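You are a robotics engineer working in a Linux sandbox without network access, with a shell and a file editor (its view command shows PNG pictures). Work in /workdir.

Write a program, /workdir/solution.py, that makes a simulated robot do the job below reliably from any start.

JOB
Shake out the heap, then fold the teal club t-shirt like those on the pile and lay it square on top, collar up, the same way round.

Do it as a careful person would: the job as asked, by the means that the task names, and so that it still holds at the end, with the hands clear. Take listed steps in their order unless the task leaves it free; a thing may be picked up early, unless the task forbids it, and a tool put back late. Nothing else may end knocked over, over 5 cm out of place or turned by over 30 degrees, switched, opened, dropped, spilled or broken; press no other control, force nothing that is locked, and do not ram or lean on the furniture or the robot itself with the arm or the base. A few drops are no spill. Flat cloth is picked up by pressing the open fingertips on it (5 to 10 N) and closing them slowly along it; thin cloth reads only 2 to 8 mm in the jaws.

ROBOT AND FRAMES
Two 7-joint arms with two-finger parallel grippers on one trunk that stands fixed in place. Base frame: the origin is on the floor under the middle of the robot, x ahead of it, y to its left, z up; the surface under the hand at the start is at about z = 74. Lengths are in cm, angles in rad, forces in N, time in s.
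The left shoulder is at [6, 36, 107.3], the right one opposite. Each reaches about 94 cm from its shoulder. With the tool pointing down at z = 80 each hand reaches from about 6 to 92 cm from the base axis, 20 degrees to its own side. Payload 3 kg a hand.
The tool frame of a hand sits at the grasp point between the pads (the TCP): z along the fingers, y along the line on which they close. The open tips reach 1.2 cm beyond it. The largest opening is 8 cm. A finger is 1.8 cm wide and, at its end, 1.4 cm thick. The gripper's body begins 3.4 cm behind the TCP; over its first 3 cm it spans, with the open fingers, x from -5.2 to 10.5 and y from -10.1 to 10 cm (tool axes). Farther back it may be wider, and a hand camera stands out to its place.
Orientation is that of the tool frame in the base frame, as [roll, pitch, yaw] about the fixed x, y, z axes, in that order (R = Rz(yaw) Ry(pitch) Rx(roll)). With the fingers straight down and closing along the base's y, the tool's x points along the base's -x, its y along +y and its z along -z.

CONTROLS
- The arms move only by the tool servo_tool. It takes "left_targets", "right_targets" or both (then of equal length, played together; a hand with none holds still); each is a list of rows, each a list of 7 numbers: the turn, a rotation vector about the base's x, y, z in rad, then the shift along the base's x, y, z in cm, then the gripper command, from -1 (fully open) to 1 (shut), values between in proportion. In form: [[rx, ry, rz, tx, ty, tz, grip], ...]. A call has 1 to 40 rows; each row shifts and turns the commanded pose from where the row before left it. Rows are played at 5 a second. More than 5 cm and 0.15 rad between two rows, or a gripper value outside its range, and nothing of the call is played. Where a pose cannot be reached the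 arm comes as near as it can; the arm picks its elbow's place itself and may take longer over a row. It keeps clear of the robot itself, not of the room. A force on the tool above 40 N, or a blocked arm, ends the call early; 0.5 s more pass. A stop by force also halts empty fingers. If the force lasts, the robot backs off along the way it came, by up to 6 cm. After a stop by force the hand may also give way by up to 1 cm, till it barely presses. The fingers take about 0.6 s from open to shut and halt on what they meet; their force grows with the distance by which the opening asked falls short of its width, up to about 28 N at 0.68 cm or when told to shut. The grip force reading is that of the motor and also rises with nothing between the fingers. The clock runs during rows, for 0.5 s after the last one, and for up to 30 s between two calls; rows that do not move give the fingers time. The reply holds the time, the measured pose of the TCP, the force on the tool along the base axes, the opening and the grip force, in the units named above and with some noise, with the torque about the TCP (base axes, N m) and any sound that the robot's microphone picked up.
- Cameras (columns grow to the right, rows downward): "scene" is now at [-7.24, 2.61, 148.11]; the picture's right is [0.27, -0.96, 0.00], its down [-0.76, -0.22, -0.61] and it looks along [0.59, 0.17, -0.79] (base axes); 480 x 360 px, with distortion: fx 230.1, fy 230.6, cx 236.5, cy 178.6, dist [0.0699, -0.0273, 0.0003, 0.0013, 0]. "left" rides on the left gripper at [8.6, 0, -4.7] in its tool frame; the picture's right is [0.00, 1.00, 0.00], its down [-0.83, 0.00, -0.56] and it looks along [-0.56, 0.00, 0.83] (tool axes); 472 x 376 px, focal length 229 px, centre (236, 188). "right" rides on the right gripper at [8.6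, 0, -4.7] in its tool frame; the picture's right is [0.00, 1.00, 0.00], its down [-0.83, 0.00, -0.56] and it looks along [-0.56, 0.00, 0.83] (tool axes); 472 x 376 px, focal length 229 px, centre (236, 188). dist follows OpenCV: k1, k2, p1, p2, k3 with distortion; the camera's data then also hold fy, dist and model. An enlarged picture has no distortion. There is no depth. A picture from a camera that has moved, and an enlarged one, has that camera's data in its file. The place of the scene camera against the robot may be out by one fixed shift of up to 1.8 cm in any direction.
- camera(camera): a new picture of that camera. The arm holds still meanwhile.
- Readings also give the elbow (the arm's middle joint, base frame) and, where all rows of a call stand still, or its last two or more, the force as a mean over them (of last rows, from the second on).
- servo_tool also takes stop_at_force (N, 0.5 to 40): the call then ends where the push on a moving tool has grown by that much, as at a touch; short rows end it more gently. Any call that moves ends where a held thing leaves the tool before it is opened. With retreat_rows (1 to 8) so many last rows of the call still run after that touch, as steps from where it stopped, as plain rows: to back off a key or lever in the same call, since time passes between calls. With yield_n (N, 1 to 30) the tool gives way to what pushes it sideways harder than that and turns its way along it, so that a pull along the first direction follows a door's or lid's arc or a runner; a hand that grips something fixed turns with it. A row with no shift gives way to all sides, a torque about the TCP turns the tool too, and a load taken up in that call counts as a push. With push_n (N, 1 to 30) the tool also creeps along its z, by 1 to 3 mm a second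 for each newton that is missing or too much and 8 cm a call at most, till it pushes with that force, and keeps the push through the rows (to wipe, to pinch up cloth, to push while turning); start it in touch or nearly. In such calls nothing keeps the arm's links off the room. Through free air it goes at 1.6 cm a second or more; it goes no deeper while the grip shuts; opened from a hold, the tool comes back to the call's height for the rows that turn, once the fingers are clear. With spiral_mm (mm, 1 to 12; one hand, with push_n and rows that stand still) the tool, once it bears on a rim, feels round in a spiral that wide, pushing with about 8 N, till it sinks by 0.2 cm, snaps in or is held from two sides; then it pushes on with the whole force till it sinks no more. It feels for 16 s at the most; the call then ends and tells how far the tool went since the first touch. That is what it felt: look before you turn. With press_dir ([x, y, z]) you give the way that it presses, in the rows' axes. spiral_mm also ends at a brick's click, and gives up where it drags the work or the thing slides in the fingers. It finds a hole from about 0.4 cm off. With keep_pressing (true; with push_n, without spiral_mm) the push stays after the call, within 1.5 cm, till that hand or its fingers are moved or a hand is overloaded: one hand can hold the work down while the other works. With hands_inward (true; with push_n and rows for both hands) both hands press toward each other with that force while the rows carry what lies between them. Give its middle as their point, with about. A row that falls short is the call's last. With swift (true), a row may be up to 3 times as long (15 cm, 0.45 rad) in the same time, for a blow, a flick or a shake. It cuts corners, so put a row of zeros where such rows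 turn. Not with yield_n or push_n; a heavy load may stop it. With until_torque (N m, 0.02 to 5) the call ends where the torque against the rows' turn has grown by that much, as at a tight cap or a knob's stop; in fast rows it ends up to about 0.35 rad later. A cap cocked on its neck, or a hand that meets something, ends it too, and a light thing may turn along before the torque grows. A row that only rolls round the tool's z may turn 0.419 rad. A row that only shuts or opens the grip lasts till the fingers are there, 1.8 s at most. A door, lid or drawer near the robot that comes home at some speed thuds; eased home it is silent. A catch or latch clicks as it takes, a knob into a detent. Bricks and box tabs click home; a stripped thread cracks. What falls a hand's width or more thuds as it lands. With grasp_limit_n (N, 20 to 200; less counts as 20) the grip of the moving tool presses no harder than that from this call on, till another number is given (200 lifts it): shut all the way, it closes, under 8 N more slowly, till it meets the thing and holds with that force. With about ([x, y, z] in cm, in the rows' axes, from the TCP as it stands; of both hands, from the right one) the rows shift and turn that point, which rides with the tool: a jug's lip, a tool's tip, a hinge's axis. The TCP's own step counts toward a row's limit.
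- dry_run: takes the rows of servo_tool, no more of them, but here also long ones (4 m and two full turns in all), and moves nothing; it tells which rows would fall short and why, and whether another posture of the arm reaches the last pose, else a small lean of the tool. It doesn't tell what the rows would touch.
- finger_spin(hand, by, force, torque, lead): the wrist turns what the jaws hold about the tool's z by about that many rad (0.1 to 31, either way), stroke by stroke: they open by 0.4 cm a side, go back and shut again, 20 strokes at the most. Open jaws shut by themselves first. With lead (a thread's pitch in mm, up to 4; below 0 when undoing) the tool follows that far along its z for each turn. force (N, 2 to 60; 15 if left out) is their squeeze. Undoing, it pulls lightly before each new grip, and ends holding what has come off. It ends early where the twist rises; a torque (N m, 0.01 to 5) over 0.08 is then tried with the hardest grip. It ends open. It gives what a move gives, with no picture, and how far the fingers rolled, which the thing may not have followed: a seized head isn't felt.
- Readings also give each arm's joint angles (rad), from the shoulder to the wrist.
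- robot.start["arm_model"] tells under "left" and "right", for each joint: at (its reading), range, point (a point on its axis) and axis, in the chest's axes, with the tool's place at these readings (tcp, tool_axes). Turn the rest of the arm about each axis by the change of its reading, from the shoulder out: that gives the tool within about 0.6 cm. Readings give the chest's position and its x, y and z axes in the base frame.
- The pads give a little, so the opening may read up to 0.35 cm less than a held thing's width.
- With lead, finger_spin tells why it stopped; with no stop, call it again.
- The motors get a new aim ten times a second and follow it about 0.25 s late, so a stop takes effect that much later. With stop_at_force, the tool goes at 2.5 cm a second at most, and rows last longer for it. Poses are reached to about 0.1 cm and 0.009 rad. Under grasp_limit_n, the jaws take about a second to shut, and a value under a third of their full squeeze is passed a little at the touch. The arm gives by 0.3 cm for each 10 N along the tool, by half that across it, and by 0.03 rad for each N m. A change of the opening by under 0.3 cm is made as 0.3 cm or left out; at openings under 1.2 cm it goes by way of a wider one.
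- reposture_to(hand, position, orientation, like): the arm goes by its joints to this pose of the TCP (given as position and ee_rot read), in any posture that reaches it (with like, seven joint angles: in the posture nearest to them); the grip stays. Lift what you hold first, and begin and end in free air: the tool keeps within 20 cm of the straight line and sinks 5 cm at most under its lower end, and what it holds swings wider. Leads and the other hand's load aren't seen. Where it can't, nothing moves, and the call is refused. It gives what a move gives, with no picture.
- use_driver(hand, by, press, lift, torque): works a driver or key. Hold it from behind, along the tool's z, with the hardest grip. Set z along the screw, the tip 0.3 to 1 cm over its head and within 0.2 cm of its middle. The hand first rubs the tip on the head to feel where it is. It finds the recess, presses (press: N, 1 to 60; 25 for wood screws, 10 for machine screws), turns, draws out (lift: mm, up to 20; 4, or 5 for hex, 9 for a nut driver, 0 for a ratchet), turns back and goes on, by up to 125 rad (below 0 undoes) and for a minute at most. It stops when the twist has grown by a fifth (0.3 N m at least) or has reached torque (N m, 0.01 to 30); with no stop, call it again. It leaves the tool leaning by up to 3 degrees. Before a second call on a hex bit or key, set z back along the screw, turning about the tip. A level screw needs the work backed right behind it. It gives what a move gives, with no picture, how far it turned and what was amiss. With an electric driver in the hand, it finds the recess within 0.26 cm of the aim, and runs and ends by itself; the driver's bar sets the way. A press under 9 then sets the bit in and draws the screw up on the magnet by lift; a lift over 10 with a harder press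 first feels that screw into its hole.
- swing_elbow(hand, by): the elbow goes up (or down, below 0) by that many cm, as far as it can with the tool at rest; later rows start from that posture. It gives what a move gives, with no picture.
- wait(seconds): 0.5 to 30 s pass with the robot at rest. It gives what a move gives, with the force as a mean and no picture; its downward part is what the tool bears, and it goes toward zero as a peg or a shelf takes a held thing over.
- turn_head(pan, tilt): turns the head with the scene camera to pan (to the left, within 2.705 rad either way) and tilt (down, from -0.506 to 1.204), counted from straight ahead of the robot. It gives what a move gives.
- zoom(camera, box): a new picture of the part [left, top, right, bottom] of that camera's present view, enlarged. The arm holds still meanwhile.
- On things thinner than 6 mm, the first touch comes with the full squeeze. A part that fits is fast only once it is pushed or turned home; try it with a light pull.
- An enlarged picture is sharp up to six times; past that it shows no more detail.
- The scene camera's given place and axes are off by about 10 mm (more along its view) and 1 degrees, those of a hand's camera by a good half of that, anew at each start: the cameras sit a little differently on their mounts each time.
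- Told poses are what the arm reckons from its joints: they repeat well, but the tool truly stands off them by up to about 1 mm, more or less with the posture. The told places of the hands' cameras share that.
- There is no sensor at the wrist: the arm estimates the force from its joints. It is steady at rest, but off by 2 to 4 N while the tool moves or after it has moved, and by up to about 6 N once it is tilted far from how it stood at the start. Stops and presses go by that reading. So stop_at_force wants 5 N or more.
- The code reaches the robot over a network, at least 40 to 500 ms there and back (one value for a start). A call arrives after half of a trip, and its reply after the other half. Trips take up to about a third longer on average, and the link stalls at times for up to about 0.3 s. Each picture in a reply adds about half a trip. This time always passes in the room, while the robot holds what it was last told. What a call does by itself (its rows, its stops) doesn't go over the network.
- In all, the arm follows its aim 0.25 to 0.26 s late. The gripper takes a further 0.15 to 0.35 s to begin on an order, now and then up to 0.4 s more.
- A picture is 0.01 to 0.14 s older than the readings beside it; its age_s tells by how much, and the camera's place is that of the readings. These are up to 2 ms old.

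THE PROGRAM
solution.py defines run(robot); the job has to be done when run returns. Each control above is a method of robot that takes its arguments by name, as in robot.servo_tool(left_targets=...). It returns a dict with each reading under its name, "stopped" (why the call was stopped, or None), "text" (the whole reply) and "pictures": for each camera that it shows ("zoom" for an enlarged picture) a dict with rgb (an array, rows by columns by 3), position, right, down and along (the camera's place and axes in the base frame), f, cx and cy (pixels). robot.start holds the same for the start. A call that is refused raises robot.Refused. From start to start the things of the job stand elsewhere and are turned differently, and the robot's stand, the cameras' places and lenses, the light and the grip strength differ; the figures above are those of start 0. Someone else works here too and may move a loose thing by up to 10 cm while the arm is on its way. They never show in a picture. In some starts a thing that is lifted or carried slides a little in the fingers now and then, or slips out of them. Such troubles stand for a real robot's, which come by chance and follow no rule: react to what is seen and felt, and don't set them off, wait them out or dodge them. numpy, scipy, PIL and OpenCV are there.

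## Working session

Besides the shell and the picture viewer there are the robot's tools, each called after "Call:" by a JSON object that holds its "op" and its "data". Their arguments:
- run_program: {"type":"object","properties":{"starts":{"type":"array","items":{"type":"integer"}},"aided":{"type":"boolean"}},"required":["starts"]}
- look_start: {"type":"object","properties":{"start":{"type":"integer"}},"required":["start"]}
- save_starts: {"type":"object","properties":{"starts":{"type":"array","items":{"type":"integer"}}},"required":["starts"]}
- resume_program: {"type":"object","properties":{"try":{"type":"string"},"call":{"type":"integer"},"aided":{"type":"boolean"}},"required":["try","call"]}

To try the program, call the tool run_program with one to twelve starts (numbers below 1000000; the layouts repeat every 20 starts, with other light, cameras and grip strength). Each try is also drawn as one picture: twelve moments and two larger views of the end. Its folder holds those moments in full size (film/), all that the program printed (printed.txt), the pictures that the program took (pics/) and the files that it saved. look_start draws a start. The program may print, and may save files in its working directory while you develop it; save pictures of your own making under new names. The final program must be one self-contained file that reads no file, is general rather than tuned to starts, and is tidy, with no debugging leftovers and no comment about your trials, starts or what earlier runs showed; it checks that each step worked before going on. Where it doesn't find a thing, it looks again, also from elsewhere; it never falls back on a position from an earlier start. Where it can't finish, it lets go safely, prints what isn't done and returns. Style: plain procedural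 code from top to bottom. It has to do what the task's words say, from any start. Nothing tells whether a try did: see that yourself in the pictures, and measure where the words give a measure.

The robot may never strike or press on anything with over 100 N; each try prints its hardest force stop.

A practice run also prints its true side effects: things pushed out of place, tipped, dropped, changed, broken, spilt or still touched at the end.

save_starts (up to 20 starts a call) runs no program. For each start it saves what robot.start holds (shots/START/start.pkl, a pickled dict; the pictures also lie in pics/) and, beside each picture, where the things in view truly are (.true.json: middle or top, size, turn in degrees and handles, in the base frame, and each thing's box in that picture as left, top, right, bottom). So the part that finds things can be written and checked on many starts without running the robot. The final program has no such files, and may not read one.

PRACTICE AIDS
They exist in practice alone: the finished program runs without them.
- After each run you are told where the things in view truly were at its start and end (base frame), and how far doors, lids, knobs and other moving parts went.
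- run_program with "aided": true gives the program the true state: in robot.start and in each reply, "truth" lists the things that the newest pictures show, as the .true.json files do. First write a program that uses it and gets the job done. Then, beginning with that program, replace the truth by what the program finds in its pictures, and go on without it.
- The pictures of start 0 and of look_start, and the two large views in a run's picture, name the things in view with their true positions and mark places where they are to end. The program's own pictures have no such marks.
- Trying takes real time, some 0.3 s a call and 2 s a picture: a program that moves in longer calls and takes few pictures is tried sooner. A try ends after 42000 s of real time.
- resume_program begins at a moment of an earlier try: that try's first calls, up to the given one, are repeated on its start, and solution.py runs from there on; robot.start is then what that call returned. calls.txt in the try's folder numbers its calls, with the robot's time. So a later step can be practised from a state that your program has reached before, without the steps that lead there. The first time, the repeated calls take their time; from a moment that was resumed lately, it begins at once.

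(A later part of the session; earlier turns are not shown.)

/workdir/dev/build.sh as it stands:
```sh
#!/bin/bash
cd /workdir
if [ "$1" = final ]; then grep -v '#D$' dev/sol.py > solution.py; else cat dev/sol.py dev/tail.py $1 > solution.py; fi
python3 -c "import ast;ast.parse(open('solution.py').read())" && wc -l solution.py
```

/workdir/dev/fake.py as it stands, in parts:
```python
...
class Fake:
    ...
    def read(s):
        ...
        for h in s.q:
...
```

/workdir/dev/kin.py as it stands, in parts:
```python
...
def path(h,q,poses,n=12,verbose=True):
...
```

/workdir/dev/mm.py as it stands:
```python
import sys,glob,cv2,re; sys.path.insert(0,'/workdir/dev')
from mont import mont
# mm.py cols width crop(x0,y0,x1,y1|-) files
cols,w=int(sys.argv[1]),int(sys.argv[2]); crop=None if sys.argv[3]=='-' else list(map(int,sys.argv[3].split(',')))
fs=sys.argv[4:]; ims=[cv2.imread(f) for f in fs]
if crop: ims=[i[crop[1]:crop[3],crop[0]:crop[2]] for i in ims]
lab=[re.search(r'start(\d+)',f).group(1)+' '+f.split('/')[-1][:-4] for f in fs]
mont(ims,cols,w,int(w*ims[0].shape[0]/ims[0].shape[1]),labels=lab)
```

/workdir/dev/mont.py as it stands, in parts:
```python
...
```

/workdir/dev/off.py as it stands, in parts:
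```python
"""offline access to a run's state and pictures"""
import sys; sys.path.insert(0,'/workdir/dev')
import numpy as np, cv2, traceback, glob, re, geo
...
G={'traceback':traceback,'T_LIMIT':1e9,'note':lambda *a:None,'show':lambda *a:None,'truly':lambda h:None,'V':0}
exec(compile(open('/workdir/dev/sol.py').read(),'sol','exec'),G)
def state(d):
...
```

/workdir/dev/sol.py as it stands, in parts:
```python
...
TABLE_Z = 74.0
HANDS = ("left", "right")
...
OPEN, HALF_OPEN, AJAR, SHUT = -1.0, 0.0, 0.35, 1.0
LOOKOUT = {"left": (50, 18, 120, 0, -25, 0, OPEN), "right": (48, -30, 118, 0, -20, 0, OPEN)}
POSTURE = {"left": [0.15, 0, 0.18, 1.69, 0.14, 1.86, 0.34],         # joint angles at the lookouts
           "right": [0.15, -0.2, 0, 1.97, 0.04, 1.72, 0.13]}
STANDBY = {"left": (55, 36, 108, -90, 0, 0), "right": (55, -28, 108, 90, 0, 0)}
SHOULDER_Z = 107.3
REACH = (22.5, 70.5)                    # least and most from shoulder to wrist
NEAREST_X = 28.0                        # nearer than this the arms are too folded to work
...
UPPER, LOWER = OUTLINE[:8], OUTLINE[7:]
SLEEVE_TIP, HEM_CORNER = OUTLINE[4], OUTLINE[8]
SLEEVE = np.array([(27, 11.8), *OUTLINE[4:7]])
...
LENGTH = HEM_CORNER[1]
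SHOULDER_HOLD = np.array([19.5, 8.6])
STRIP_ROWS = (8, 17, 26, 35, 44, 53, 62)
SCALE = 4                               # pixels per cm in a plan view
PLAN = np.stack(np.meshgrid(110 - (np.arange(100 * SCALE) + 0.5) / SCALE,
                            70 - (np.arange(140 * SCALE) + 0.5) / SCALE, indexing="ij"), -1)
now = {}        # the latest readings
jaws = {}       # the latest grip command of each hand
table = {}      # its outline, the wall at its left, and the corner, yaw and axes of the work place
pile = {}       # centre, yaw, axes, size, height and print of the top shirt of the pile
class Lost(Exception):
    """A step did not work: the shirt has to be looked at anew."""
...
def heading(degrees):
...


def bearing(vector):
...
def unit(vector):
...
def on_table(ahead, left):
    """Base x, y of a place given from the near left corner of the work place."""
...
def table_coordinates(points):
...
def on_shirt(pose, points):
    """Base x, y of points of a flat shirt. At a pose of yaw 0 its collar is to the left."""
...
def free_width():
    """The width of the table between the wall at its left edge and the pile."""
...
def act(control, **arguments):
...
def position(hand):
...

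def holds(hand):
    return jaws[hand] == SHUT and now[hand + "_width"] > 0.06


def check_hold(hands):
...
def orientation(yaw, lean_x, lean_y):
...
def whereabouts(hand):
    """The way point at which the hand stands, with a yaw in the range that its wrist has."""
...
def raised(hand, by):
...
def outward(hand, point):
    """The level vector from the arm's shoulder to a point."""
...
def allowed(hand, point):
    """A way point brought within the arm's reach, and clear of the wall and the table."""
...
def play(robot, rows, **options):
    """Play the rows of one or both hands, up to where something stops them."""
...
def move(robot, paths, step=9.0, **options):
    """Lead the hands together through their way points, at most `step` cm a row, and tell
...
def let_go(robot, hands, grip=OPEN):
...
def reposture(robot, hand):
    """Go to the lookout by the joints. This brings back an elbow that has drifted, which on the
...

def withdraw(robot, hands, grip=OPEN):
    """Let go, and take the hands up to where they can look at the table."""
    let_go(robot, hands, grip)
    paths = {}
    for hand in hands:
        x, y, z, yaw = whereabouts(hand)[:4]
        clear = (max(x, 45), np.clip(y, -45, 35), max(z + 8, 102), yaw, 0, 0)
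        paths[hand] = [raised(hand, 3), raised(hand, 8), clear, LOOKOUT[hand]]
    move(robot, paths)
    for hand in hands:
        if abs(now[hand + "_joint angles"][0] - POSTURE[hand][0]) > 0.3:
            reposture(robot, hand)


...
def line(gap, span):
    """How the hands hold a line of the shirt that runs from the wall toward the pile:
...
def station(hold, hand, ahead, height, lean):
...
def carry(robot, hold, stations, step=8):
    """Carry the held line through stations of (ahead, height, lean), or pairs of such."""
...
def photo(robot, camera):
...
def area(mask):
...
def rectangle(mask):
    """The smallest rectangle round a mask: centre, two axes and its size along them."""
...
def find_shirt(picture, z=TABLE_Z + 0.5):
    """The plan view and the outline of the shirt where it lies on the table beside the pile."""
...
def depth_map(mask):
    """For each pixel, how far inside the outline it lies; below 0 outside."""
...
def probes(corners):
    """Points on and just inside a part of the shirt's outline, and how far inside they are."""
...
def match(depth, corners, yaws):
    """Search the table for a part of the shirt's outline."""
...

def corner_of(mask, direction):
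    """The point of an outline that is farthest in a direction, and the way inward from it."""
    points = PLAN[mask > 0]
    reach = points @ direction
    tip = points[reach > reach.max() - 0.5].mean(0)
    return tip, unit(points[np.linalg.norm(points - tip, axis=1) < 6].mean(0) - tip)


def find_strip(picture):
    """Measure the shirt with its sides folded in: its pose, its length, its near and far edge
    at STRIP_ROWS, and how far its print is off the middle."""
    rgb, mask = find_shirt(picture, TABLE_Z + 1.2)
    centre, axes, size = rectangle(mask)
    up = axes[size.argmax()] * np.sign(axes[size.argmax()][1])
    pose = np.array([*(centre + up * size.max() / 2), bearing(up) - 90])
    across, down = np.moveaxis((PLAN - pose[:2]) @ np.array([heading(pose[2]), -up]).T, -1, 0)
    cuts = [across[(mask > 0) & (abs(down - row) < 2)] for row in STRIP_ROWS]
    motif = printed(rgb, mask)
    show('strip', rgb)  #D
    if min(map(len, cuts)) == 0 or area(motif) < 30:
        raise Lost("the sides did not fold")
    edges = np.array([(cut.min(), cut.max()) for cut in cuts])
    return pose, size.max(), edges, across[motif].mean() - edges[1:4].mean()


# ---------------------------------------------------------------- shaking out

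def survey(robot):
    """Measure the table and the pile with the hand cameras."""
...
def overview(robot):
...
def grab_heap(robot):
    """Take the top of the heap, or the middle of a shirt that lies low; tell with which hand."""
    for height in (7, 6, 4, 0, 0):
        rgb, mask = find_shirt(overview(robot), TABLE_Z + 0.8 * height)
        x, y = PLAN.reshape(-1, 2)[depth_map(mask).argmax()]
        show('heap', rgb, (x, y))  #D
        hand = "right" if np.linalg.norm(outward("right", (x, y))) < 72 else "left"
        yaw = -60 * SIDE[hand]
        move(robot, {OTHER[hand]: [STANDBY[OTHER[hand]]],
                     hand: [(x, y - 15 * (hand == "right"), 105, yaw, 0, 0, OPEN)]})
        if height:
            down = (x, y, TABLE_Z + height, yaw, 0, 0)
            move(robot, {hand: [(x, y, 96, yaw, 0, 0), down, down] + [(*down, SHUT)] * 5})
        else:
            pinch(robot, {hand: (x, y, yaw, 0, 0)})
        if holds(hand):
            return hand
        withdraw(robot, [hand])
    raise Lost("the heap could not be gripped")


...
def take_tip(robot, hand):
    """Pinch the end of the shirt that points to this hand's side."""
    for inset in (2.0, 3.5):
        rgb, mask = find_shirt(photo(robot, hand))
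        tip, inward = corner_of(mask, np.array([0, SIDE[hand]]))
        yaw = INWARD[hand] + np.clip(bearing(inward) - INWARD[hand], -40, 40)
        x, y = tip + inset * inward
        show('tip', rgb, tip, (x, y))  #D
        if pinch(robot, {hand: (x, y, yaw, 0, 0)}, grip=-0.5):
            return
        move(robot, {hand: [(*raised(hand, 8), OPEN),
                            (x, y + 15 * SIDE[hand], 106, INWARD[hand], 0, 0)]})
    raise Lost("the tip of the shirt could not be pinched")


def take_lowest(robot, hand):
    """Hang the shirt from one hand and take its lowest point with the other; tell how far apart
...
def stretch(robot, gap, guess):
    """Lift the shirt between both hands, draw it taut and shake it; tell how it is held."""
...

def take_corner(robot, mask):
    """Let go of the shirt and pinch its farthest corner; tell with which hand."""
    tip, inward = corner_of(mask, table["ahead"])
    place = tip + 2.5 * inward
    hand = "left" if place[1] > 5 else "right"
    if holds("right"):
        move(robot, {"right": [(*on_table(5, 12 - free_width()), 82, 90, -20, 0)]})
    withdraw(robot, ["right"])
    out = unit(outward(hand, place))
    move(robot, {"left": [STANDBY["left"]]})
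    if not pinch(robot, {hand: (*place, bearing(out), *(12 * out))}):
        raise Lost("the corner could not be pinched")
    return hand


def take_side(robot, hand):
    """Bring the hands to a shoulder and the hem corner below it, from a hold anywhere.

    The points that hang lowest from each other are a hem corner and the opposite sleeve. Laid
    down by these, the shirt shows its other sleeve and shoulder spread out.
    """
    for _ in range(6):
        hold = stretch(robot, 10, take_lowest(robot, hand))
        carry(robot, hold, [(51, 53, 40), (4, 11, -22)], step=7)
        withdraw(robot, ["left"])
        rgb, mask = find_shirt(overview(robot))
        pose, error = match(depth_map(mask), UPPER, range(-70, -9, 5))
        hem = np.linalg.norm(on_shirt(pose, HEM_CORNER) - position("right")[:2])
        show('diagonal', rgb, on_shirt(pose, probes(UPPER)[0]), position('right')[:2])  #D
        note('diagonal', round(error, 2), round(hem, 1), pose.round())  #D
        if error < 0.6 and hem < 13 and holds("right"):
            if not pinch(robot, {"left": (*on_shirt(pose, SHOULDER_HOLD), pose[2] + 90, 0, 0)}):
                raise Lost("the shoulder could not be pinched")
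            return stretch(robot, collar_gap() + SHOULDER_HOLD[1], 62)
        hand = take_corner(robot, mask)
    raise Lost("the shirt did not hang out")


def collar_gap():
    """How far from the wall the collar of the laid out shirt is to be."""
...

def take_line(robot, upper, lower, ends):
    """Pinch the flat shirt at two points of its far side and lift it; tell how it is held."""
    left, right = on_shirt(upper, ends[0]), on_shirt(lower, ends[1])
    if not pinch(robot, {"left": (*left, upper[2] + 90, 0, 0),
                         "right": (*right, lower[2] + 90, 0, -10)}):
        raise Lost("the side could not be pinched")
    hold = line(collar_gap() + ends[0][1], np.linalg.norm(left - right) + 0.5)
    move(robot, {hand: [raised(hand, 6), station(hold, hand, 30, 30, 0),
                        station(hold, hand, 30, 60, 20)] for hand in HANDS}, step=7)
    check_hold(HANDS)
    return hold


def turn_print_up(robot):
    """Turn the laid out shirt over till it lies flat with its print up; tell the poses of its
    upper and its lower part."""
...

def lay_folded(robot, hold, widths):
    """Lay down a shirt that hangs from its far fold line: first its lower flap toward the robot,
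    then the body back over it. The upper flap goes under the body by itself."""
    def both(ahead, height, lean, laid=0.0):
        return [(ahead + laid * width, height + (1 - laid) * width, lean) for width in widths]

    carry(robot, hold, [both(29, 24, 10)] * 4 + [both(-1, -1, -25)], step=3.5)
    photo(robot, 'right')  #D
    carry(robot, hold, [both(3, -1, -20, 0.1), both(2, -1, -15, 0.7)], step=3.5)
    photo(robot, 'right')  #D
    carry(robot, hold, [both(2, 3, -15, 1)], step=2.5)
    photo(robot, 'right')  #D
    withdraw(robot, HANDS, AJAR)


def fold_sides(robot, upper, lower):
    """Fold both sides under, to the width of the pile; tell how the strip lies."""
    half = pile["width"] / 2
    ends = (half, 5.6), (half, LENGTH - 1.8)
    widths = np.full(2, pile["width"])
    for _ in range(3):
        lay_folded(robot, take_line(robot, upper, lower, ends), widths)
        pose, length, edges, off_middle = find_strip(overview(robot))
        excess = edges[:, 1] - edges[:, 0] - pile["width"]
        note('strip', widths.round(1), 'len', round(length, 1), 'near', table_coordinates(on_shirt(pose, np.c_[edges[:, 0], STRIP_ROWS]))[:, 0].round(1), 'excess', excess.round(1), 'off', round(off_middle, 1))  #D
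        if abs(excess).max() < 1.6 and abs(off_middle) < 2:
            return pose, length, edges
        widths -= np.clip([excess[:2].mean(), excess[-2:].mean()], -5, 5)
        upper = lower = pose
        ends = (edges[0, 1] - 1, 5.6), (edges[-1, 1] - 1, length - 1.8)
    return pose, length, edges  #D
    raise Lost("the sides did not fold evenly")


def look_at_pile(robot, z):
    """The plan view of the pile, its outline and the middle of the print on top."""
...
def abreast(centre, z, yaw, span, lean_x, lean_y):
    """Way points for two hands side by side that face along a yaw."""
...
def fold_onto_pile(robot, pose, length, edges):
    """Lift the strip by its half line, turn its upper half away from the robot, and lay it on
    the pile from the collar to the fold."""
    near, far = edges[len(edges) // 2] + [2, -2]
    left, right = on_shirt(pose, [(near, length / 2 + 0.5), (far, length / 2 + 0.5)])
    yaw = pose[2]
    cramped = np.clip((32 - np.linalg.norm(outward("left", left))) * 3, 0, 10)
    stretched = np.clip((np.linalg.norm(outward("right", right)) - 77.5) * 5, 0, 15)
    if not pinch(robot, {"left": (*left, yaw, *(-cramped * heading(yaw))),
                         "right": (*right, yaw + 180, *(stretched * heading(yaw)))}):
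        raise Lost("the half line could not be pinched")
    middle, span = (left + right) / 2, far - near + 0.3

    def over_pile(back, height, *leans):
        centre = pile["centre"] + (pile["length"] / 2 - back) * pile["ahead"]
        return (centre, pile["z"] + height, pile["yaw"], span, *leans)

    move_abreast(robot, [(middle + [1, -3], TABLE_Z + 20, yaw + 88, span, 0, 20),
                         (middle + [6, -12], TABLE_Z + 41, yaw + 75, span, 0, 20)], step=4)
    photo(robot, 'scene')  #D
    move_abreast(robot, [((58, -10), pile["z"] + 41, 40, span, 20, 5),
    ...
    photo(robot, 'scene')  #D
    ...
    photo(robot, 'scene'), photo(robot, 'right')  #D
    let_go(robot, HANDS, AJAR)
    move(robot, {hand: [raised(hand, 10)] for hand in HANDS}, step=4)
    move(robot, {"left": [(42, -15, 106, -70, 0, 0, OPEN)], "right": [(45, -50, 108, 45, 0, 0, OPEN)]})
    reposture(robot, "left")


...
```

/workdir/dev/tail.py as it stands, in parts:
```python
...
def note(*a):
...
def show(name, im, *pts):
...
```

View /workdir/m0.png

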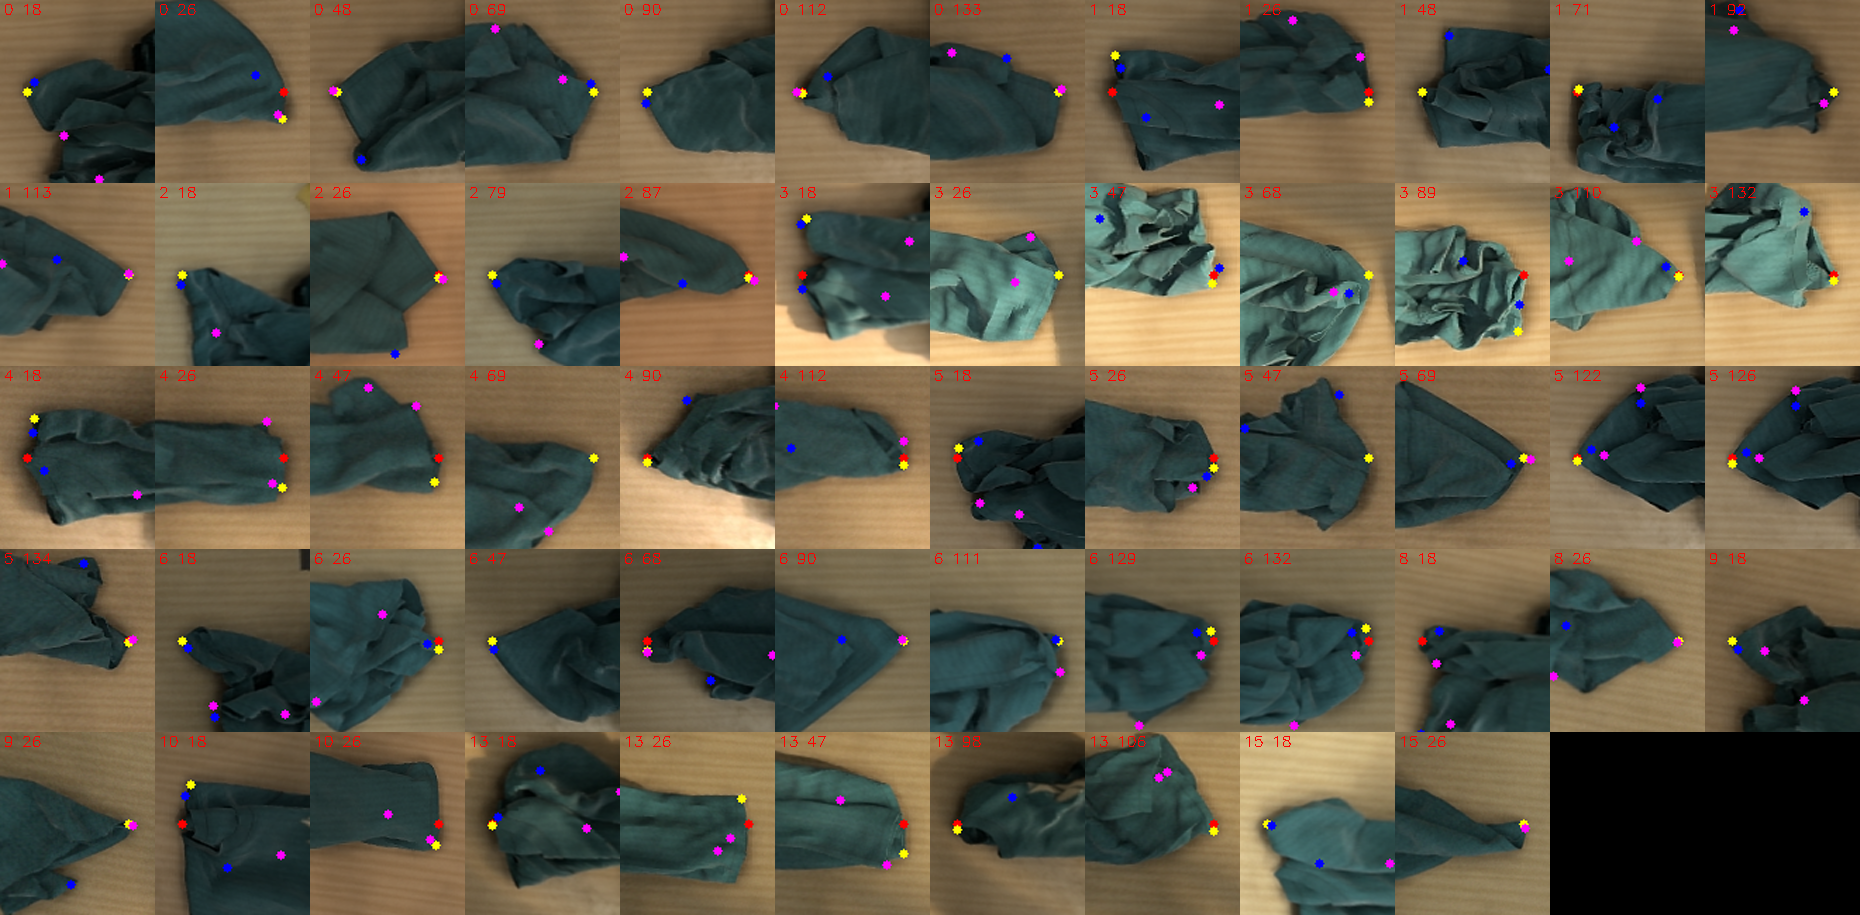

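```bash
cd /workdir; cat > dev/x_t.py <<'E'

def job(robot):
    now.update(robot.start)
    jaws.update(left=OPEN, right=OPEN)
    def down(z):
        move(robot, {'left': [(50, 38, 80, 0, 0, 0, OPEN)] * 3 + [(50, 38, 77, 0, 0, 0), (50, 38, z, 0, 0, 0)]})
        return now['t']
    move(robot, {'left': [(50, 38, 90, 0, 0, 0, OPEN)]})
    for z in (76.2, 75.4):
        for n in (1, 3, 6):
            t = down(z)
            play(robot, {'left': [[0] * 6 + [OPEN]] * n}, push_n=9)
            a = (round(now['t'] - t, 1), position('left')[2], now['left_ft_force'][2])
            act(robot.wait, seconds=0.5)
            note('press', z, n, *a, 'then', now['left_ft_force'][2])
    for z, n, m, d in ((76.2, 3, 5, 0), (76.2, 8, 5, 0), (75.4, 5, 5, 0), (75.4, 5, 10, 0), (75.4, 5, 10, 0.001), (75.4, 5, 10, 0.02)):
        t = down(z)
        g = [OPEN] * n + np.linspace(OPEN, SHUT, m + 1)[1:].tolist()
        play(robot, {'left': [[0, 0, 0, d * (-1) ** i, 0, 0, v] for i, v in enumerate(g)]}, push_n=9)
        note('pinch', z, n, m, d, round(now['t'] - t, 1), position('left')[2], now['left_width'], now['left_ft_force'][2], now['stopped'])
    note([l for l in now['text'].split('\n') if not l.startswith(('left_', 'right_', 'chest'))])
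E
dev/build.sh dev/x_t.py
```

```text
941 solution.py
```

Call:
{"op": "run_program", "data": {"starts": [8], "aided": true}}

```text
start 8: the program ran to its end; ended at 58 s after 31 calls; force stops 7, the hardest at 40 N; side effects: none; picture: runs/014_start8/film.png
truly, at the start (base frame, cm): teal club t-shirt middle [50.7, 5.9, 78.4], its own corners (two of the hem, then the upper outer ends) [[60.0, 5.6, 74.3], [49.4, 4.2, 74.2], [60.1, 17.4, 75.2], [56.8, -0.8, 74.1]], the middle of its top edge [40.2, 10.3, 74.4], 12% lying open; yellow cloth middle [72.7, -41.2, 76.6], its own corners [[70.5, -41.0, 74.1], [74.8, -51.8, 75.6], [80.0, -33.7, 76.0], [76.1, -27.7, 74.2]], 21% lying open; folded club t-shirt middle [45.8, -35.2, 76.9], turned -96.0 degrees; folded club t-shirt middle [46.6, -35.7, 74.9], turned -98.0 degrees
truly, at the end (base frame, cm): teal club t-shirt middle [50.7, 5.9, 78.4], its own corners (two of the hem, then the upper outer ends) [[60.0, 5.6, 74.3], [49.4, 4.2, 74.2], [60.1, 17.4, 75.2], [56.8, -0.8, 74.1]], the middle of its top edge [40.2, 10.3, 74.4], 12% lying open; yellow cloth middle [72.7, -41.2, 76.6], its own corners [[70.5, -41.0, 74.1], [74.8, -51.8, 75.6], [80.0, -33.7, 76.0], [76.1, -27.7, 74.2]], 21% lying open; folded club t-shirt middle [45.8, -35.2, 76.9], turned -96.0 degrees; folded club t-shirt middle [46.6, -35.7, 74.9], turned -98.0 degrees
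press 76.2 1 1.0 75.73 0.0 then 0.2
press 76.2 3 1.3 75.5 1.2 then 1.1
press 76.2 6 2.0 75.39 2.5 then 2.3
press 75.4 1 1.0 75.23 4.9 then 5.3
press 75.4 3 1.2 75.22 -0.7 then -0.5
press 75.4 6 2.0 75.22 15.0 then 7.7
pinch 76.2 3 5 0 2.7 75.23 0.59 0.9 stopped in row 8 (left hand): the force on the tool passed its limit at 40 N (the readings are from after the stop); the commanded pose is now the measured one
pinch 76.2 8 5 0 2.9 75.23 7.19 1.2 stopped in row 9 (left hand): the force on the tool passed its limit at 40 N (the readings are from after the stop); the commanded pose is now the measured one
pinch 75.4 5 5 0 2.2 75.25 6.4 -1.6 stopped in row 6 (left hand): the force on the tool passed its limit at 40 N (the readings are from after the stop); the commanded pose is now the measured one
pinch 75.4 5 10 0 3.8 75.24 1.55 1.4 stopped in row 13 (left hand): the force on the tool passed its limit at 40 N (the readings are from after the stop); the commanded pose is now the measured one
pinch 75.4 5 10 0.001 3.4 75.23 4.75 -0.1 stopped in row 9 (left hand): the force on the tool passed its limit at 40 N (the readings are from after the stop); the commanded pose is now the measured one
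pinch 75.4 5 10 0.02 3.1 75.23 5.64 0.8 stopped in row 8 (left hand): the force on the tool passed its limit at 40 N (the readings are from after the stop); the commanded pose is now the measured one
['t: 57.6', "left joints allow a turn about the tool's z of: [4.363, -2.967]", 'head pan, tilt: [0.155, 0.873]', 'stops so far: 7, the hardest at 40 N', 'stopped in row 8 (left hand): the force on the tool passed its limit at 40 N (the readings are from after the stop); the commanded pose is now the measured one']
calls 31 sim 57.6 real 47
```

```bash
cd /workdir; cat > dev/ed.py <<'E'
import re
P='/workdir/dev/sol.py'
def sub(old,new):
    s=open(P).read(); assert s.count(old)==1,(s.count(old),old); open(P,'w').write(s.replace(old,new))
def fn(name,new):
    s=open(P).read(); a=s.index(f'def {name}('); m=re.search(r'\n\n\n(?=\S)',s[a:]); b=a+m.start() if m else len(s.rstrip())
    open(P,'w').write(s[:a]+new.strip('\n')+s[b:] if new else s[:a]+s[b+3:])
E
cat > /tmp/e.py <<'E'
import sys; sys.path.insert(0,'/workdir/dev')
from ed import *
fn('withdraw','''
def withdraw(robot, hands):
    """Let go, and take the hands up to where they can look at the table."""
    if any(jaws[hand] == SHUT for hand in hands):
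        let_go(robot, hands, HALF_OPEN)
    paths = {}
    for hand in hands:
        x, y, z, yaw = whereabouts(hand)[:4]
        clear = (max(x, 45), np.clip(y, -45, 35), max(z + 8, 102), yaw, 0, 0, OPEN)
        paths[hand] = [raised(hand, 3), raised(hand, 8), clear] + [LOOKOUT[hand]] * (hand == "right")
    move(robot, paths)
    for hand in hands:
        if hand == "left" or abs(now[hand + "_joint angles"][0] - POSTURE[hand][0]) > 0.4:
            reposture(robot, hand)
''')
fn('pinch','''
def pinch(robot, places, opening=5, press=True):
    """Press the open fingertips on the cloth at (x, y, yaw, lean x, lean y) and close them.
    Without `press` they close as they come down, for a tip that lies between them."""
    grip, paths = 1 - opening / 4, {}
    for hand, (x, y, *angles) in places.items():
        x, y, z = [x, y, TABLE_Z] + orientation(*angles).apply([0, 0, -1.9 if press else -2.4])
        paths[hand] = [(x, y, z + above, *angles, grip) for above in (9, 9, 3, 0.7, 0)]
        if np.linalg.norm(allowed(hand, paths[hand][-1])[:2] - paths[hand][-1][:2]) > 2.5:
            note('pinch out of reach', hand, np.round(places[hand], 1))  #D
            return False
    if not move(robot, paths):
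        return False
    if press:
        play(robot, {hand: [[0, 0, 0, 0, 0, 0, grip]] * 4 for hand in places}, push_n=PUSH)
    pressed = [(position(h)[2].round(2).item(), now[h + '_ft_force'][2]) for h in places]; t = now['t']  #D
    closing = [grip] * 2 + np.linspace(grip, SHUT, 6).tolist()
    jaws.update({hand: SHUT for hand in places})
    play(robot, {hand: [[0, 0, 0, 0, 0, 0, g] for g in closing] for hand in places}, push_n=PUSH)
    note('pinch', traceback.extract_stack()[-2].name, {h[0]: (position(h).round(1).tolist(), now[h + '_width']) for h in places}, pressed, round(now['t'] - t, 1), now['stopped'] or '')  #D
    return all(map(holds, places))
''')
sub('''def holds(hand):
    return jaws[hand] == SHUT and now[hand + "_width"] > 0.06''','''def holds(hand):
    return jaws[hand] == SHUT and 0.06 < now[hand + "_width"] < 2''')
sub('''SHOULDER_Z = 107.3
''','''PUSH = 7                                # newtons with which the fingertips press on cloth
SHOULDER_Z = 107.3
''')
fn('corner_of','''
def corner_of(mask, direction):
    """The point of an outline that sticks out most in a direction, and the way inward from it."""
    disc = cv2.getStructuringElement(cv2.MORPH_ELLIPSE, (14 * SCALE + 1,) * 2).astype(np.float32)
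    bluntness = cv2.filter2D(mask.astype(np.float32), -1, disc / disc.sum())
    points = PLAN[mask > 0]
    tip = points[np.argmax(points @ direction - 35 * bluntness[mask > 0])]
    return tip, unit(points[np.linalg.norm(points - tip, axis=1) < 6].mean(0) - tip)


def find_sleeve(mask):
    """The tip of what looks most like a sleeve on the far side, and the way inward from it."""
    depth, fits = depth_map(mask), []
    for side, yaws in ((1, range(-70, 61, 8)), (-1, range(130, 261, 8))):
        pose, error = match(depth, (SLEEVE * [side, 1])[::side], yaws)
        tip, inside = on_shirt(pose, np.array([SLEEVE_TIP, SLEEVE_TIP + [-6, 1]]) * [side, 1])
        fits.append((error, tip, unit(inside - tip)))
    return min(fits, key=lambda fit: fit[0])[1:]


def hem_lies_far(picture):
    """Whether the laid down shirt ends in a straight edge as wide as its hem."""
    rgb, mask = find_shirt(picture)
    ahead = table_coordinates(PLAN[mask > 0])[:, 0]
    show('scene', rgb)  #D
    note('far', ahead.max().round(), np.count_nonzero(ahead > ahead.max() - 12) / SCALE ** 2 / 12)  #D
    return ahead.max() > 33 and area(ahead > ahead.max() - 12) > 12 * 33
''')
fn('take_corner','''
def pinch_corner(robot, hand, tip, inward):
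    place = tip + 4 * inward
    out = outward(hand, place)
    lean = np.clip((np.linalg.norm(out) - 76) * 4, 0, 15)
    return pinch(robot, {hand: (*place, bearing(-inward), *(-lean * inward))}, opening=4.5)


def take_hem_corner(robot):
    """Move the right hand from its sleeve to the hem corner on its side."""
    for _ in range(2):
        withdraw(robot, ["right"])
        move(robot, {"right": [(60, -8, *LOOKOUT["right"][2:])]})
        rgb, mask = find_shirt(photo(robot, "right"))
        tip, inward = corner_of(mask, heading(table["yaw"] - 35))
        show('hem', rgb, tip)  #D
        if pinch_corner(robot, "right", tip, inward):
            return
    raise Lost("the hem corner could not be pinched")


def take_sleeve(robot):
    """Put the shirt down and pinch a sleeve with the left hand."""
    move(robot, {"right": [(*on_table(5, 12 - free_width()), 82, 90, -20, 0)]})
    withdraw(robot, ["right"])
    for _ in range(2):
        rgb, mask = find_shirt(overview(robot))
        tip, inward = find_sleeve(mask)
        show('sleeve', rgb, tip)  #D
        if pinch_corner(robot, "left", tip, inward):
            return
        withdraw(robot, ["left"])
    raise Lost("the sleeve could not be pinched")


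def take_shoulder(robot):
    """Move the left hand to the far shoulder, if that lies spread out on the same side of the
    shirt as the hem corner in the right hand."""
    for opening in (5, 7):
        withdraw(robot, ["left"])
        rgb, mask = find_shirt(overview(robot))
        pose, error = match(depth_map(mask), UPPER, range(-70, -9, 5))
        hem = np.linalg.norm(on_shirt(pose, HEM_CORNER) - position("right")[:2])
        show('diagonal', rgb, on_shirt(pose, probes(UPPER)[0]), position('right')[:2])  #D
        note('diagonal', round(error, 2), round(hem, 1), pose.round())  #D
        if error > 0.65 or hem > 20 or not holds("right"):
            return False
        if pinch(robot, {"left": (*on_shirt(pose, SHOULDER_HOLD), pose[2] + 90, 0, 0)}, opening):
            return True
    raise Lost("the shoulder could not be pinched")
''')
fn('take_side','''
def take_side(robot, hand):
    """Bring the hands to a shoulder and the hem corner below it, from a hold anywhere.

    What hangs lowest from a sleeve is the opposite hem corner, or else the other sleeve. Laid
    down by a sleeve and that hem corner, the shirt shows its other shoulder spread out.
    """
    span = take_lowest(robot, hand)
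    for _ in range(7):
        carry(robot, stretch(robot, 10, span), [(51, 53, 40), (4, 11, -22)], step=7)
        if hem_lies_far(photo(robot, "scene")):
            take_hem_corner(robot)
            span = 76
        elif take_shoulder(robot):
            return stretch(robot, collar_gap() + SHOULDER_HOLD[1], 62)
        else:
            take_sleeve(robot)
            span = take_lowest(robot, "left")
    raise Lost("the shirt did not hang out")
''')
sub('''{hand: (x, y, yaw, 0, 0)}, grip=-0.5):''','''{hand: (x, y, yaw, 0, 0)}, opening=6, press=False):''')
sub('''            pinch(robot, {hand: (x, y, yaw, 0, 0)})
''','''            pinch(robot, {hand: (x, y, yaw, 0, 0)}, opening=8)
''')
fn('take_line','''
def take_line(robot, upper, lower, ends):
    """Pinch the flat shirt at two points of its far side and lift it; tell how it is held."""
    normal, distance = table["wall"]
    down = ends[0][1] + max(on_shirt(upper, ends[0]) @ normal + 7.5 - distance, 0)
    left, right = on_shirt(upper, (ends[0][0], down)), on_shirt(lower, ends[1])
    if not pinch(robot, {"left": (*left, upper[2] + 90, 0, 0),
                         "right": (*right, lower[2] + 90, 0, -10)}):
        raise Lost("the side could not be pinched")
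    hold = line(collar_gap() + down, np.linalg.norm(left - right) + 0.5)
    move(robot, {hand: [raised(hand, 6), station(hold, hand, 30, 30, 0),
                        station(hold, hand, 30, 60, 20)] for hand in HANDS}, step=7)
    check_hold(HANDS)
    return hold
''')
fn('lay_folded','''
def lay_folded(robot, hold):
    """Lay down a shirt that hangs from its far fold line: first its lower flap toward the robot,
    then the body back over it. The upper flap goes under the body by itself."""
    width = pile["width"]
    turn, fold = width + np.array([0.7, -1.8]), np.array([6.3, 3.5])

    def both(ahead, height, lean):
        return np.transpose(np.broadcast_arrays(ahead, height, [lean] * 2))

    carry(robot, hold, [both(29, turn + 25, 10)] * 4 + [both(-1, turn, -25)], step=3.5)
    carry(robot, hold, [both(5.8, turn - 2.8, -20), both(fold + 0.65 * width, 8, -20),
                        both(fold + width - 4, 4, -25)], step=3.5)
    carry(robot, hold, [both(fold + width - 1, 3, -27)], step=1.5)
    photo(robot, 'right')  #D
    let_go(robot, HANDS, AJAR)
    move(robot, {hand: [station(hold, hand, far + 4, 3.5, -27)]
                 for hand, far in zip(HANDS, fold + width)}, step=2)
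    withdraw(robot, HANDS)
''')
fn('fold_sides','''
def fold_sides(robot, upper, lower):
    """Fold both sides under, to the width of the pile; tell how the strip lies."""
    half = pile["width"] / 2
    lay_folded(robot, take_line(robot, upper, lower, ((half, 6.2), (half, LENGTH - 2))))
    pose, length, edges, off_middle = find_strip(overview(robot))
    excess = edges[:, 1] - edges[:, 0] - pile["width"]
    note('strip len', round(length, 1), 'near', table_coordinates(on_shirt(pose, np.c_[edges[:, 0], STRIP_ROWS]))[:, 0].round(1), 'excess', excess.round(1), 'off', round(off_middle, 1))  #D
    return pose, length, edges
''')
sub('''edges[len(edges) // 2] + [2, -2]''','''edges[len(edges) // 2] + [INSET, -INSET]''')
sub('''*(stretched * heading(yaw)))}):''','''*(stretched * heading(yaw)))}, opening=WIDE):''')
sub('''SHOULDER_Z = 107.3
''','''INSET, WIDE = 3.8, 7
SHOULDER_Z = 107.3
''')
sub('''    let_go(robot, HANDS, AJAR)
    move(robot, {hand: [raised(hand, 10)] for hand in HANDS}, step=4)
''','''    let_go(robot, HANDS, AJAR)
    away = [abreast(*over_pile(pile["length"] + 1, height, -25, 0)) for height in (5, 14)]
    move(robot, {hand: [point[hand] for point in away] for hand in HANDS}, step=3)
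''')
E
python3 /tmp/e.py; cat > dev/x_r.py <<E

def job(robot):
    now.update(robot.start); jaws.update(left=OPEN, right=OPEN)
    $(python3 dev/off.py runs/012_start8)
    act(robot.wait, seconds=0.5)
    strip = fold_sides(robot, *turn_print_up(robot))
    fold_onto_pile(robot, *strip)
    outline, motif = look_at_pile(robot, pile["z"] + 2)
    note('placed', (motif - pile['motif']).round(1), [np.round(v, 1).tolist() for v in rectangle(outline)[::2]])
E
cat dev/x_r.py; dev/build.sh dev/x_r.py; sed -n 43,47p runs/012_start8/calls.txt
```

```text
def job(robot):
    now.update(robot.start); jaws.update(left=OPEN, right=OPEN)
    lay_out(-7.0, 27.24, 60.28); pile.update({k: np.array(v) if type(v) == list else v for k, v in {'centre': [44.6, -35.7], 'yaw': -6.2, 'z': 77.6, 'length': 34.7, 'width': 27.7, 'motif': [37.7, -35.1]}.items()}); pile.update(ahead=heading(pile['yaw']), left=heading(pile['yaw'] + 90))
    act(robot.wait, seconds=0.5)
    strip = fold_sides(robot, *turn_print_up(robot))
    fold_onto_pile(robot, *strip)
    outline, motif = look_at_pile(robot, pile["z"] + 2)
    note('placed', (motif - pile['motif']).round(1), [np.round(v, 1).tolist() for v in rectangle(outline)[::2]])
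988 solution.py
43 125.1 s servo_tool
44 127.9 s servo_tool
45 131.6 s servo_tool
46 131.9 s camera
47 135.8 s servo_tool
```

Call:
{"op": "resume_program", "data": {"try": "012_start8", "call": 45, "aided": true}}

```text
start 8: the program ran to its end; ended at 171 s after 16 calls; force stops 0; side effects: none; picture: runs/015_start8/film.png
truly, at the start (base frame, cm): teal club t-shirt middle [50.7, 5.9, 78.4], its own corners (two of the hem, then the upper outer ends) [[60.0, 5.6, 74.3], [49.4, 4.2, 74.2], [60.1, 17.4, 75.2], [56.8, -0.8, 74.1]], the middle of its top edge [40.2, 10.3, 74.4], 12% lying open; yellow cloth middle [72.7, -41.2, 76.6], its own corners [[70.5, -41.0, 74.1], [74.8, -51.8, 75.6], [80.0, -33.7, 76.0], [76.1, -27.7, 74.2]], 21% lying open; folded club t-shirt middle [45.8, -35.2, 76.9], turned -96.0 degrees; folded club t-shirt middle [46.6, -35.7, 74.9], turned -98.0 degrees
truly, at the end (base frame, cm): teal club t-shirt middle [51.3, 19.2, 74.7], its own corners (two of the hem, then the upper outer ends) [[41.4, -15.5, 74.2], [51.4, -17.5, 74.1], [47.9, 39.0, 74.7], [60.3, 34.7, 74.1]], the middle of its top edge [57.2, 49.0, 74.2], 51% lying open
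table -7.0 [34.5 57.5] work -7.0 [37.4 56.1]
flat 0.48 0.15 [51.8 49.3  0.2] [54.5 52.3 -5.3] print 112.375
pinch take_line {'l': ([65.7, 43.0, 75.5], 0.36), 'r': ([62.0, -16.0, 75.6], 0.36)} [(75.49, 7.8), (75.59, 6.4)] 4.6 
strip len 68.5 near [6.9 6.3 5.8 5.2 4.9 4.7 4.7] excess [-1.  -1.6 -2.2 -2.3 -1.9 -1.6 -1.7] off 0.7
SHORT {'l': ([42.0, 17.0, 87.0], [42.0, 17.0, 76.0]), 'r': ([59.0, 14.0, 85.0], [59.0, 14.0, 76.0])} elbow: [35.5, -25.71, 116.9]
left joints allow a turn about the tool's z of: [1.745, -1.745]
right joints allow a turn about the tool's z of: [0.0, -1.92]
chest position: [-0.0, 0.01, 107.31]
chest axes: [[1.0, 0.0001, 0.0], [-0.0001, 1.0, 0.0001], [0.0, -0.0001, 1.0]]
head pan, tilt: [0.099, 0.501] ['fold_onto_pile', 'pinch']
Traceback (most recent call last):
  File "solution.py", line 976, in run
    job(Spy(robot))
    ~~~^^^^^^^^^^^^
  File "solution.py", line 986, in job
    fold_onto_pile(robot, *strip)
    ~~~~~~~~~~~~~~^^^^^^^^^^^^^^^
  File "solution.py", line 856, in fold_onto_pile
    raise Lost("the half line could not be pinched")
<run_path>.Lost: the half line could not be pinched

calls 16 sim 171.2 real 218
```

```bash
cd /workdir; ls runs | tail -3; ls runs/015_start8 runs/015_start8/pics | tr '\n' ' '; grep -v TRUE runs/015_start8/log.txt | cut -c1-170 | head -70; python3 dev/mm.py 2 700 - runs/015_start8/d*_strip.png $(ls runs/015_start8/pics/*right.png | tail -1)
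```

```text
013_start8
014_start8
015_start8
runs/015_start8: calls.txt d002_flat.png d015_strip.png film film.png log.txt pics printed.txt solution.py  runs/015_start8/pics: 065_left.json 065_left.png 075_right.json 075_right.png 081_left.json 081_left.png   # table -7.0 [34.5 57.5] work -7.0 [37.4 56.1]
[1] wait _run_code rows 0 real 1 t 132.9 
     l [ 50.   18.2 120. ] w 7.99 F [-0.1, -0.6, -0.1] elb [ 14.  33. 139.] q [ 0.43  0.   -0.11  1.69  0.14  1.85  0.33]
     r [ 48.  -29.8 118.1] w 7.95 F [-0.1, 2.6, -2.8] elb [  8. -35. 140.] q [-0.06 -0.2   0.16  1.96  0.07  1.72  0.09]
[2] camera turn_print_up/overview/photo rows 0 real 1 t None 
  # flat 0.48 0.15 [51.8 49.3  0.2] [54.5 52.3 -5.3] print 112.375
[3] servo_tool take_line/pinch rows 11 real 10 t 137.3 
     l [65.6 43.  75.9] w 5.02 F [-0.8, -1.1, -0.9] elb [ 32.  34. 126.] q [ 0.16  0.7  -0.26  1.98  0.35  0.51  1.22]
     r [ 62.  -15.9  75.8] w 4.95 F [0.2, 1.5, 1.1] elb [ 32. -30. 126.] q [ 0.18  0.7   0.18  1.94 -0.49  0.64 -0.74]
[4] servo_tool fold_sides/take_line/pinch rows 4 real 10 t 138.9 
     l [65.7 43.  75.5] w 5.02 F [-2.5, -1.0, 7.8] elb [ 33.  34. 126.] q [ 0.15  0.71 -0.25  1.97  0.35  0.5   1.22]
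     r [ 62.  -16.   75.6] w 4.98 F [-1.4, 1.8, 6.4] elb [ 32. -30. 126.] q [ 0.18  0.7   0.18  1.93 -0.49  0.63 -0.74]
[5] servo_tool fold_sides/take_line/pinch rows 8 real 37 t 143.5 
     l [65.7 43.  75.5] w 0.36 F [0.0, -1.2, 6.3] elb [ 33.  34. 126.] q [ 0.15  0.71 -0.25  1.97  0.36  0.49  1.22]
     r [ 62.  -16.   75.6] w 0.36 F [-2.2, 0.8, 5.9] elb [ 32. -30. 126.] q [ 0.18  0.7   0.18  1.94 -0.49  0.62 -0.73]
  # pinch take_line {'l': ([65.7, 43.0, 75.5], 0.36), 'r': ([62.0, -16.0, 75.6], 0.36)} [(75.49, 7.8), (75.59, 6.4)] 4.6 
[6] servo_tool fold_sides/take_line rows 10 real 29 t 146.4 
     l [ 65.8  42.7 133.7] w 0.33 F [0.3, 1.8, 0.9] elb [ 13.  37. 139.] q [ 0.26 -0.03 -0.37  1.53  0.02  1.3   1.34]
     r [ 58.5 -17.  133.8] w 0.36 F [0.1, 2.2, -0.4] elb [ 10. -33. 140.] q [ 0.1  -0.12  0.32  1.6  -0.27  1.41 -1.01]
[7] servo_tool lay_folded/carry rows 18 real 35 t 150.8 
     l [ 35.2  46.4 102.3] w 0.33 F [-0.6, 2.5, 0.3] elb [ -0.  40. 139.] q [ 0.17 -0.45 -0.42  2.57 -0.25  1.42  1.36]
     r [ 27.8 -13.   99.8] w 0.33 F [1.8, 2.9, -1.0] elb [  1. -34. 140.] q [ 0.32 -0.36  0.39  2.58  0.27  1.36 -0.91]
[8] servo_tool lay_folded/carry rows 13 real 35 t 155.0 
     l [66.  42.7 78. ] w 0.33 F [0.5, 0.0, -1.0] elb [ 35.  34. 122.] q [ 0.13  0.85 -0.28  1.56  0.18  1.21  1.24]
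     r [ 55.9 -16.4  78.1] w 0.33 F [0.2, 0.9, -1.1] elb [ 32. -30. 127.] q [ 0.14  0.69  0.25  1.84 -0.18  1.11 -0.96]
[9] servo_tool lay_folded/carry rows 3 real 15 t 156.5 
     l [68.9 42.3 77.1] w 0.33 F [-0.1, -1.3, -2.0] elb [ 37.  35. 118.] q [ 0.11  0.98 -0.27  1.34  0.18  1.32  1.26]
     r [ 58.8 -16.9  77. ] w 0.33 F [0.1, 2.1, -0.2] elb [ 34. -30. 124.] q [ 0.15  0.79  0.23  1.69 -0.18  1.19 -0.98]
[10] camera fold_sides/lay_folded/photo rows 0 real 3 t None 
[11] servo_tool fold_sides/lay_folded/let_go rows 1 real 21 t 159.1 
     l [68.8 42.3 77.1] w 2.61 F [0.3, -1.2, -1.8] elb [ 37.  35. 118.] q [ 0.11  0.97 -0.27  1.35  0.18  1.32  1.26]
     r [ 59.  -16.9  76.9] w 2.64 F [0.5, 2.0, -0.9] elb [ 34. -30. 124.] q [ 0.15  0.8   0.23  1.68 -0.18  1.19 -0.98]
[12] servo_tool fold_sides/lay_folded rows 3 real 9 t 160.5 
     l [73.9 41.7 77.5] w 2.61 F [0.2, 1.0, 0.5] elb [ 38.  36. 112.] q [ 0.06  1.18 -0.25  0.93  0.19  1.52  1.3 ]
     r [ 63.7 -17.5  77.5] w 2.64 F [0.3, 1.4, -0.9] elb [ 35. -30. 121.] q [ 0.14  0.9   0.22  1.46 -0.19  1.31 -1.03]
[13] servo_tool lay_folded/withdraw rows 10 real 2 t 163.4 
     l [ 73.9  35.1 102. ] w 7.99 F [-1.9, 2.4, 1.2] elb [ 27.  33. 132.] q [ 0.26  0.46 -0.3   1.58  0.15  1.12  1.38]
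     r [ 48. -30. 118.] w 7.99 F [-0.8, 3.1, -1.8] elb [  8. -35. 140.] q [-0.08 -0.21  0.18  1.97  0.07  1.71  0.09]
[14] reposture_to fold_sides/lay_folded/withdraw/reposture rows 0 real 4 t 165.8 
     l [ 50.  18. 120.] w 7.99 F [0.2, -0.1, 0.2] elb [ 14.  33. 139.] q [0.24 0.01 0.09 1.69 0.14 1.86 0.33]
     r [ 48. -30. 118.] w 7.99 F [-0.4, 2.9, -1.3] elb [  8. -35. 140.] q [-0.08 -0.2   0.18  1.96  0.07  1.72  0.09]
[15] camera fold_sides/overview/photo rows 0 real 0 t None 
  # strip len 68.5 near [6.9 6.3 5.8 5.2 4.9 4.7 4.7] excess [-1.  -1.6 -2.2 -2.3 -1.9 -1.6 -1.7] off 0.7
[16] servo_tool fold_onto_pile/pinch rows 15 real 4 t 171.2 
     l [42.2 17.2 87.2] w 7.0 F [-0.5, -1.3, 1.2] elb [ 13.  32. 139.] q [ 0.22 -0.    0.26  2.68  0.03  0.49  0.29]
     r [59.2 14.  84.9] w 7.0 F [-0.1, 1.4, -0.6] elb [ 36. -26. 117.] q [ 0.12  1.12  0.95  1.35 -0.93  1.15 -1.79]
  # SHORT {'l': ([42.0, 17.0, 87.0], [42.0, 17.0, 76.0]), 'r': ([59.0, 14.0, 85.0], [59.0, 14.0, 76.0])} elbow: [35.5, -25.71, 116.9]
left joints allow a turn about the tool's z of: [1.745, -1.745]
right joints allow a turn about the tool's z of: [0.0, -1.92]
chest position: [-0.0, 0.01, 107.31]
chest axes: [[1.0, 0.0001, 0.0], [-0.0001, 1.0, 0.0001], [0.0, -0.0001, 1.0]]
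head pan, tilt: [0.099, 0.501] ['fold_onto_pile', 'pinch']
  # Traceback (most recent call last):
  File "solution.py", line 976, in run
    job(Spy(robot))
    ~~~^^^^^^^^^^^^
  File "solution.py", line 986, in job
    fold_onto_pile(robot, *strip)
    ~~~~~~~~~~~~~~^^^^^^^^^^^^^^^
  File "solution.py", line 856, in fold_onto_pile
    raise Lost("the half line could not be pinched")
<run_path>.Lost: the half line could not be pinched

  # calls 16 sim 171.2 real 218
```

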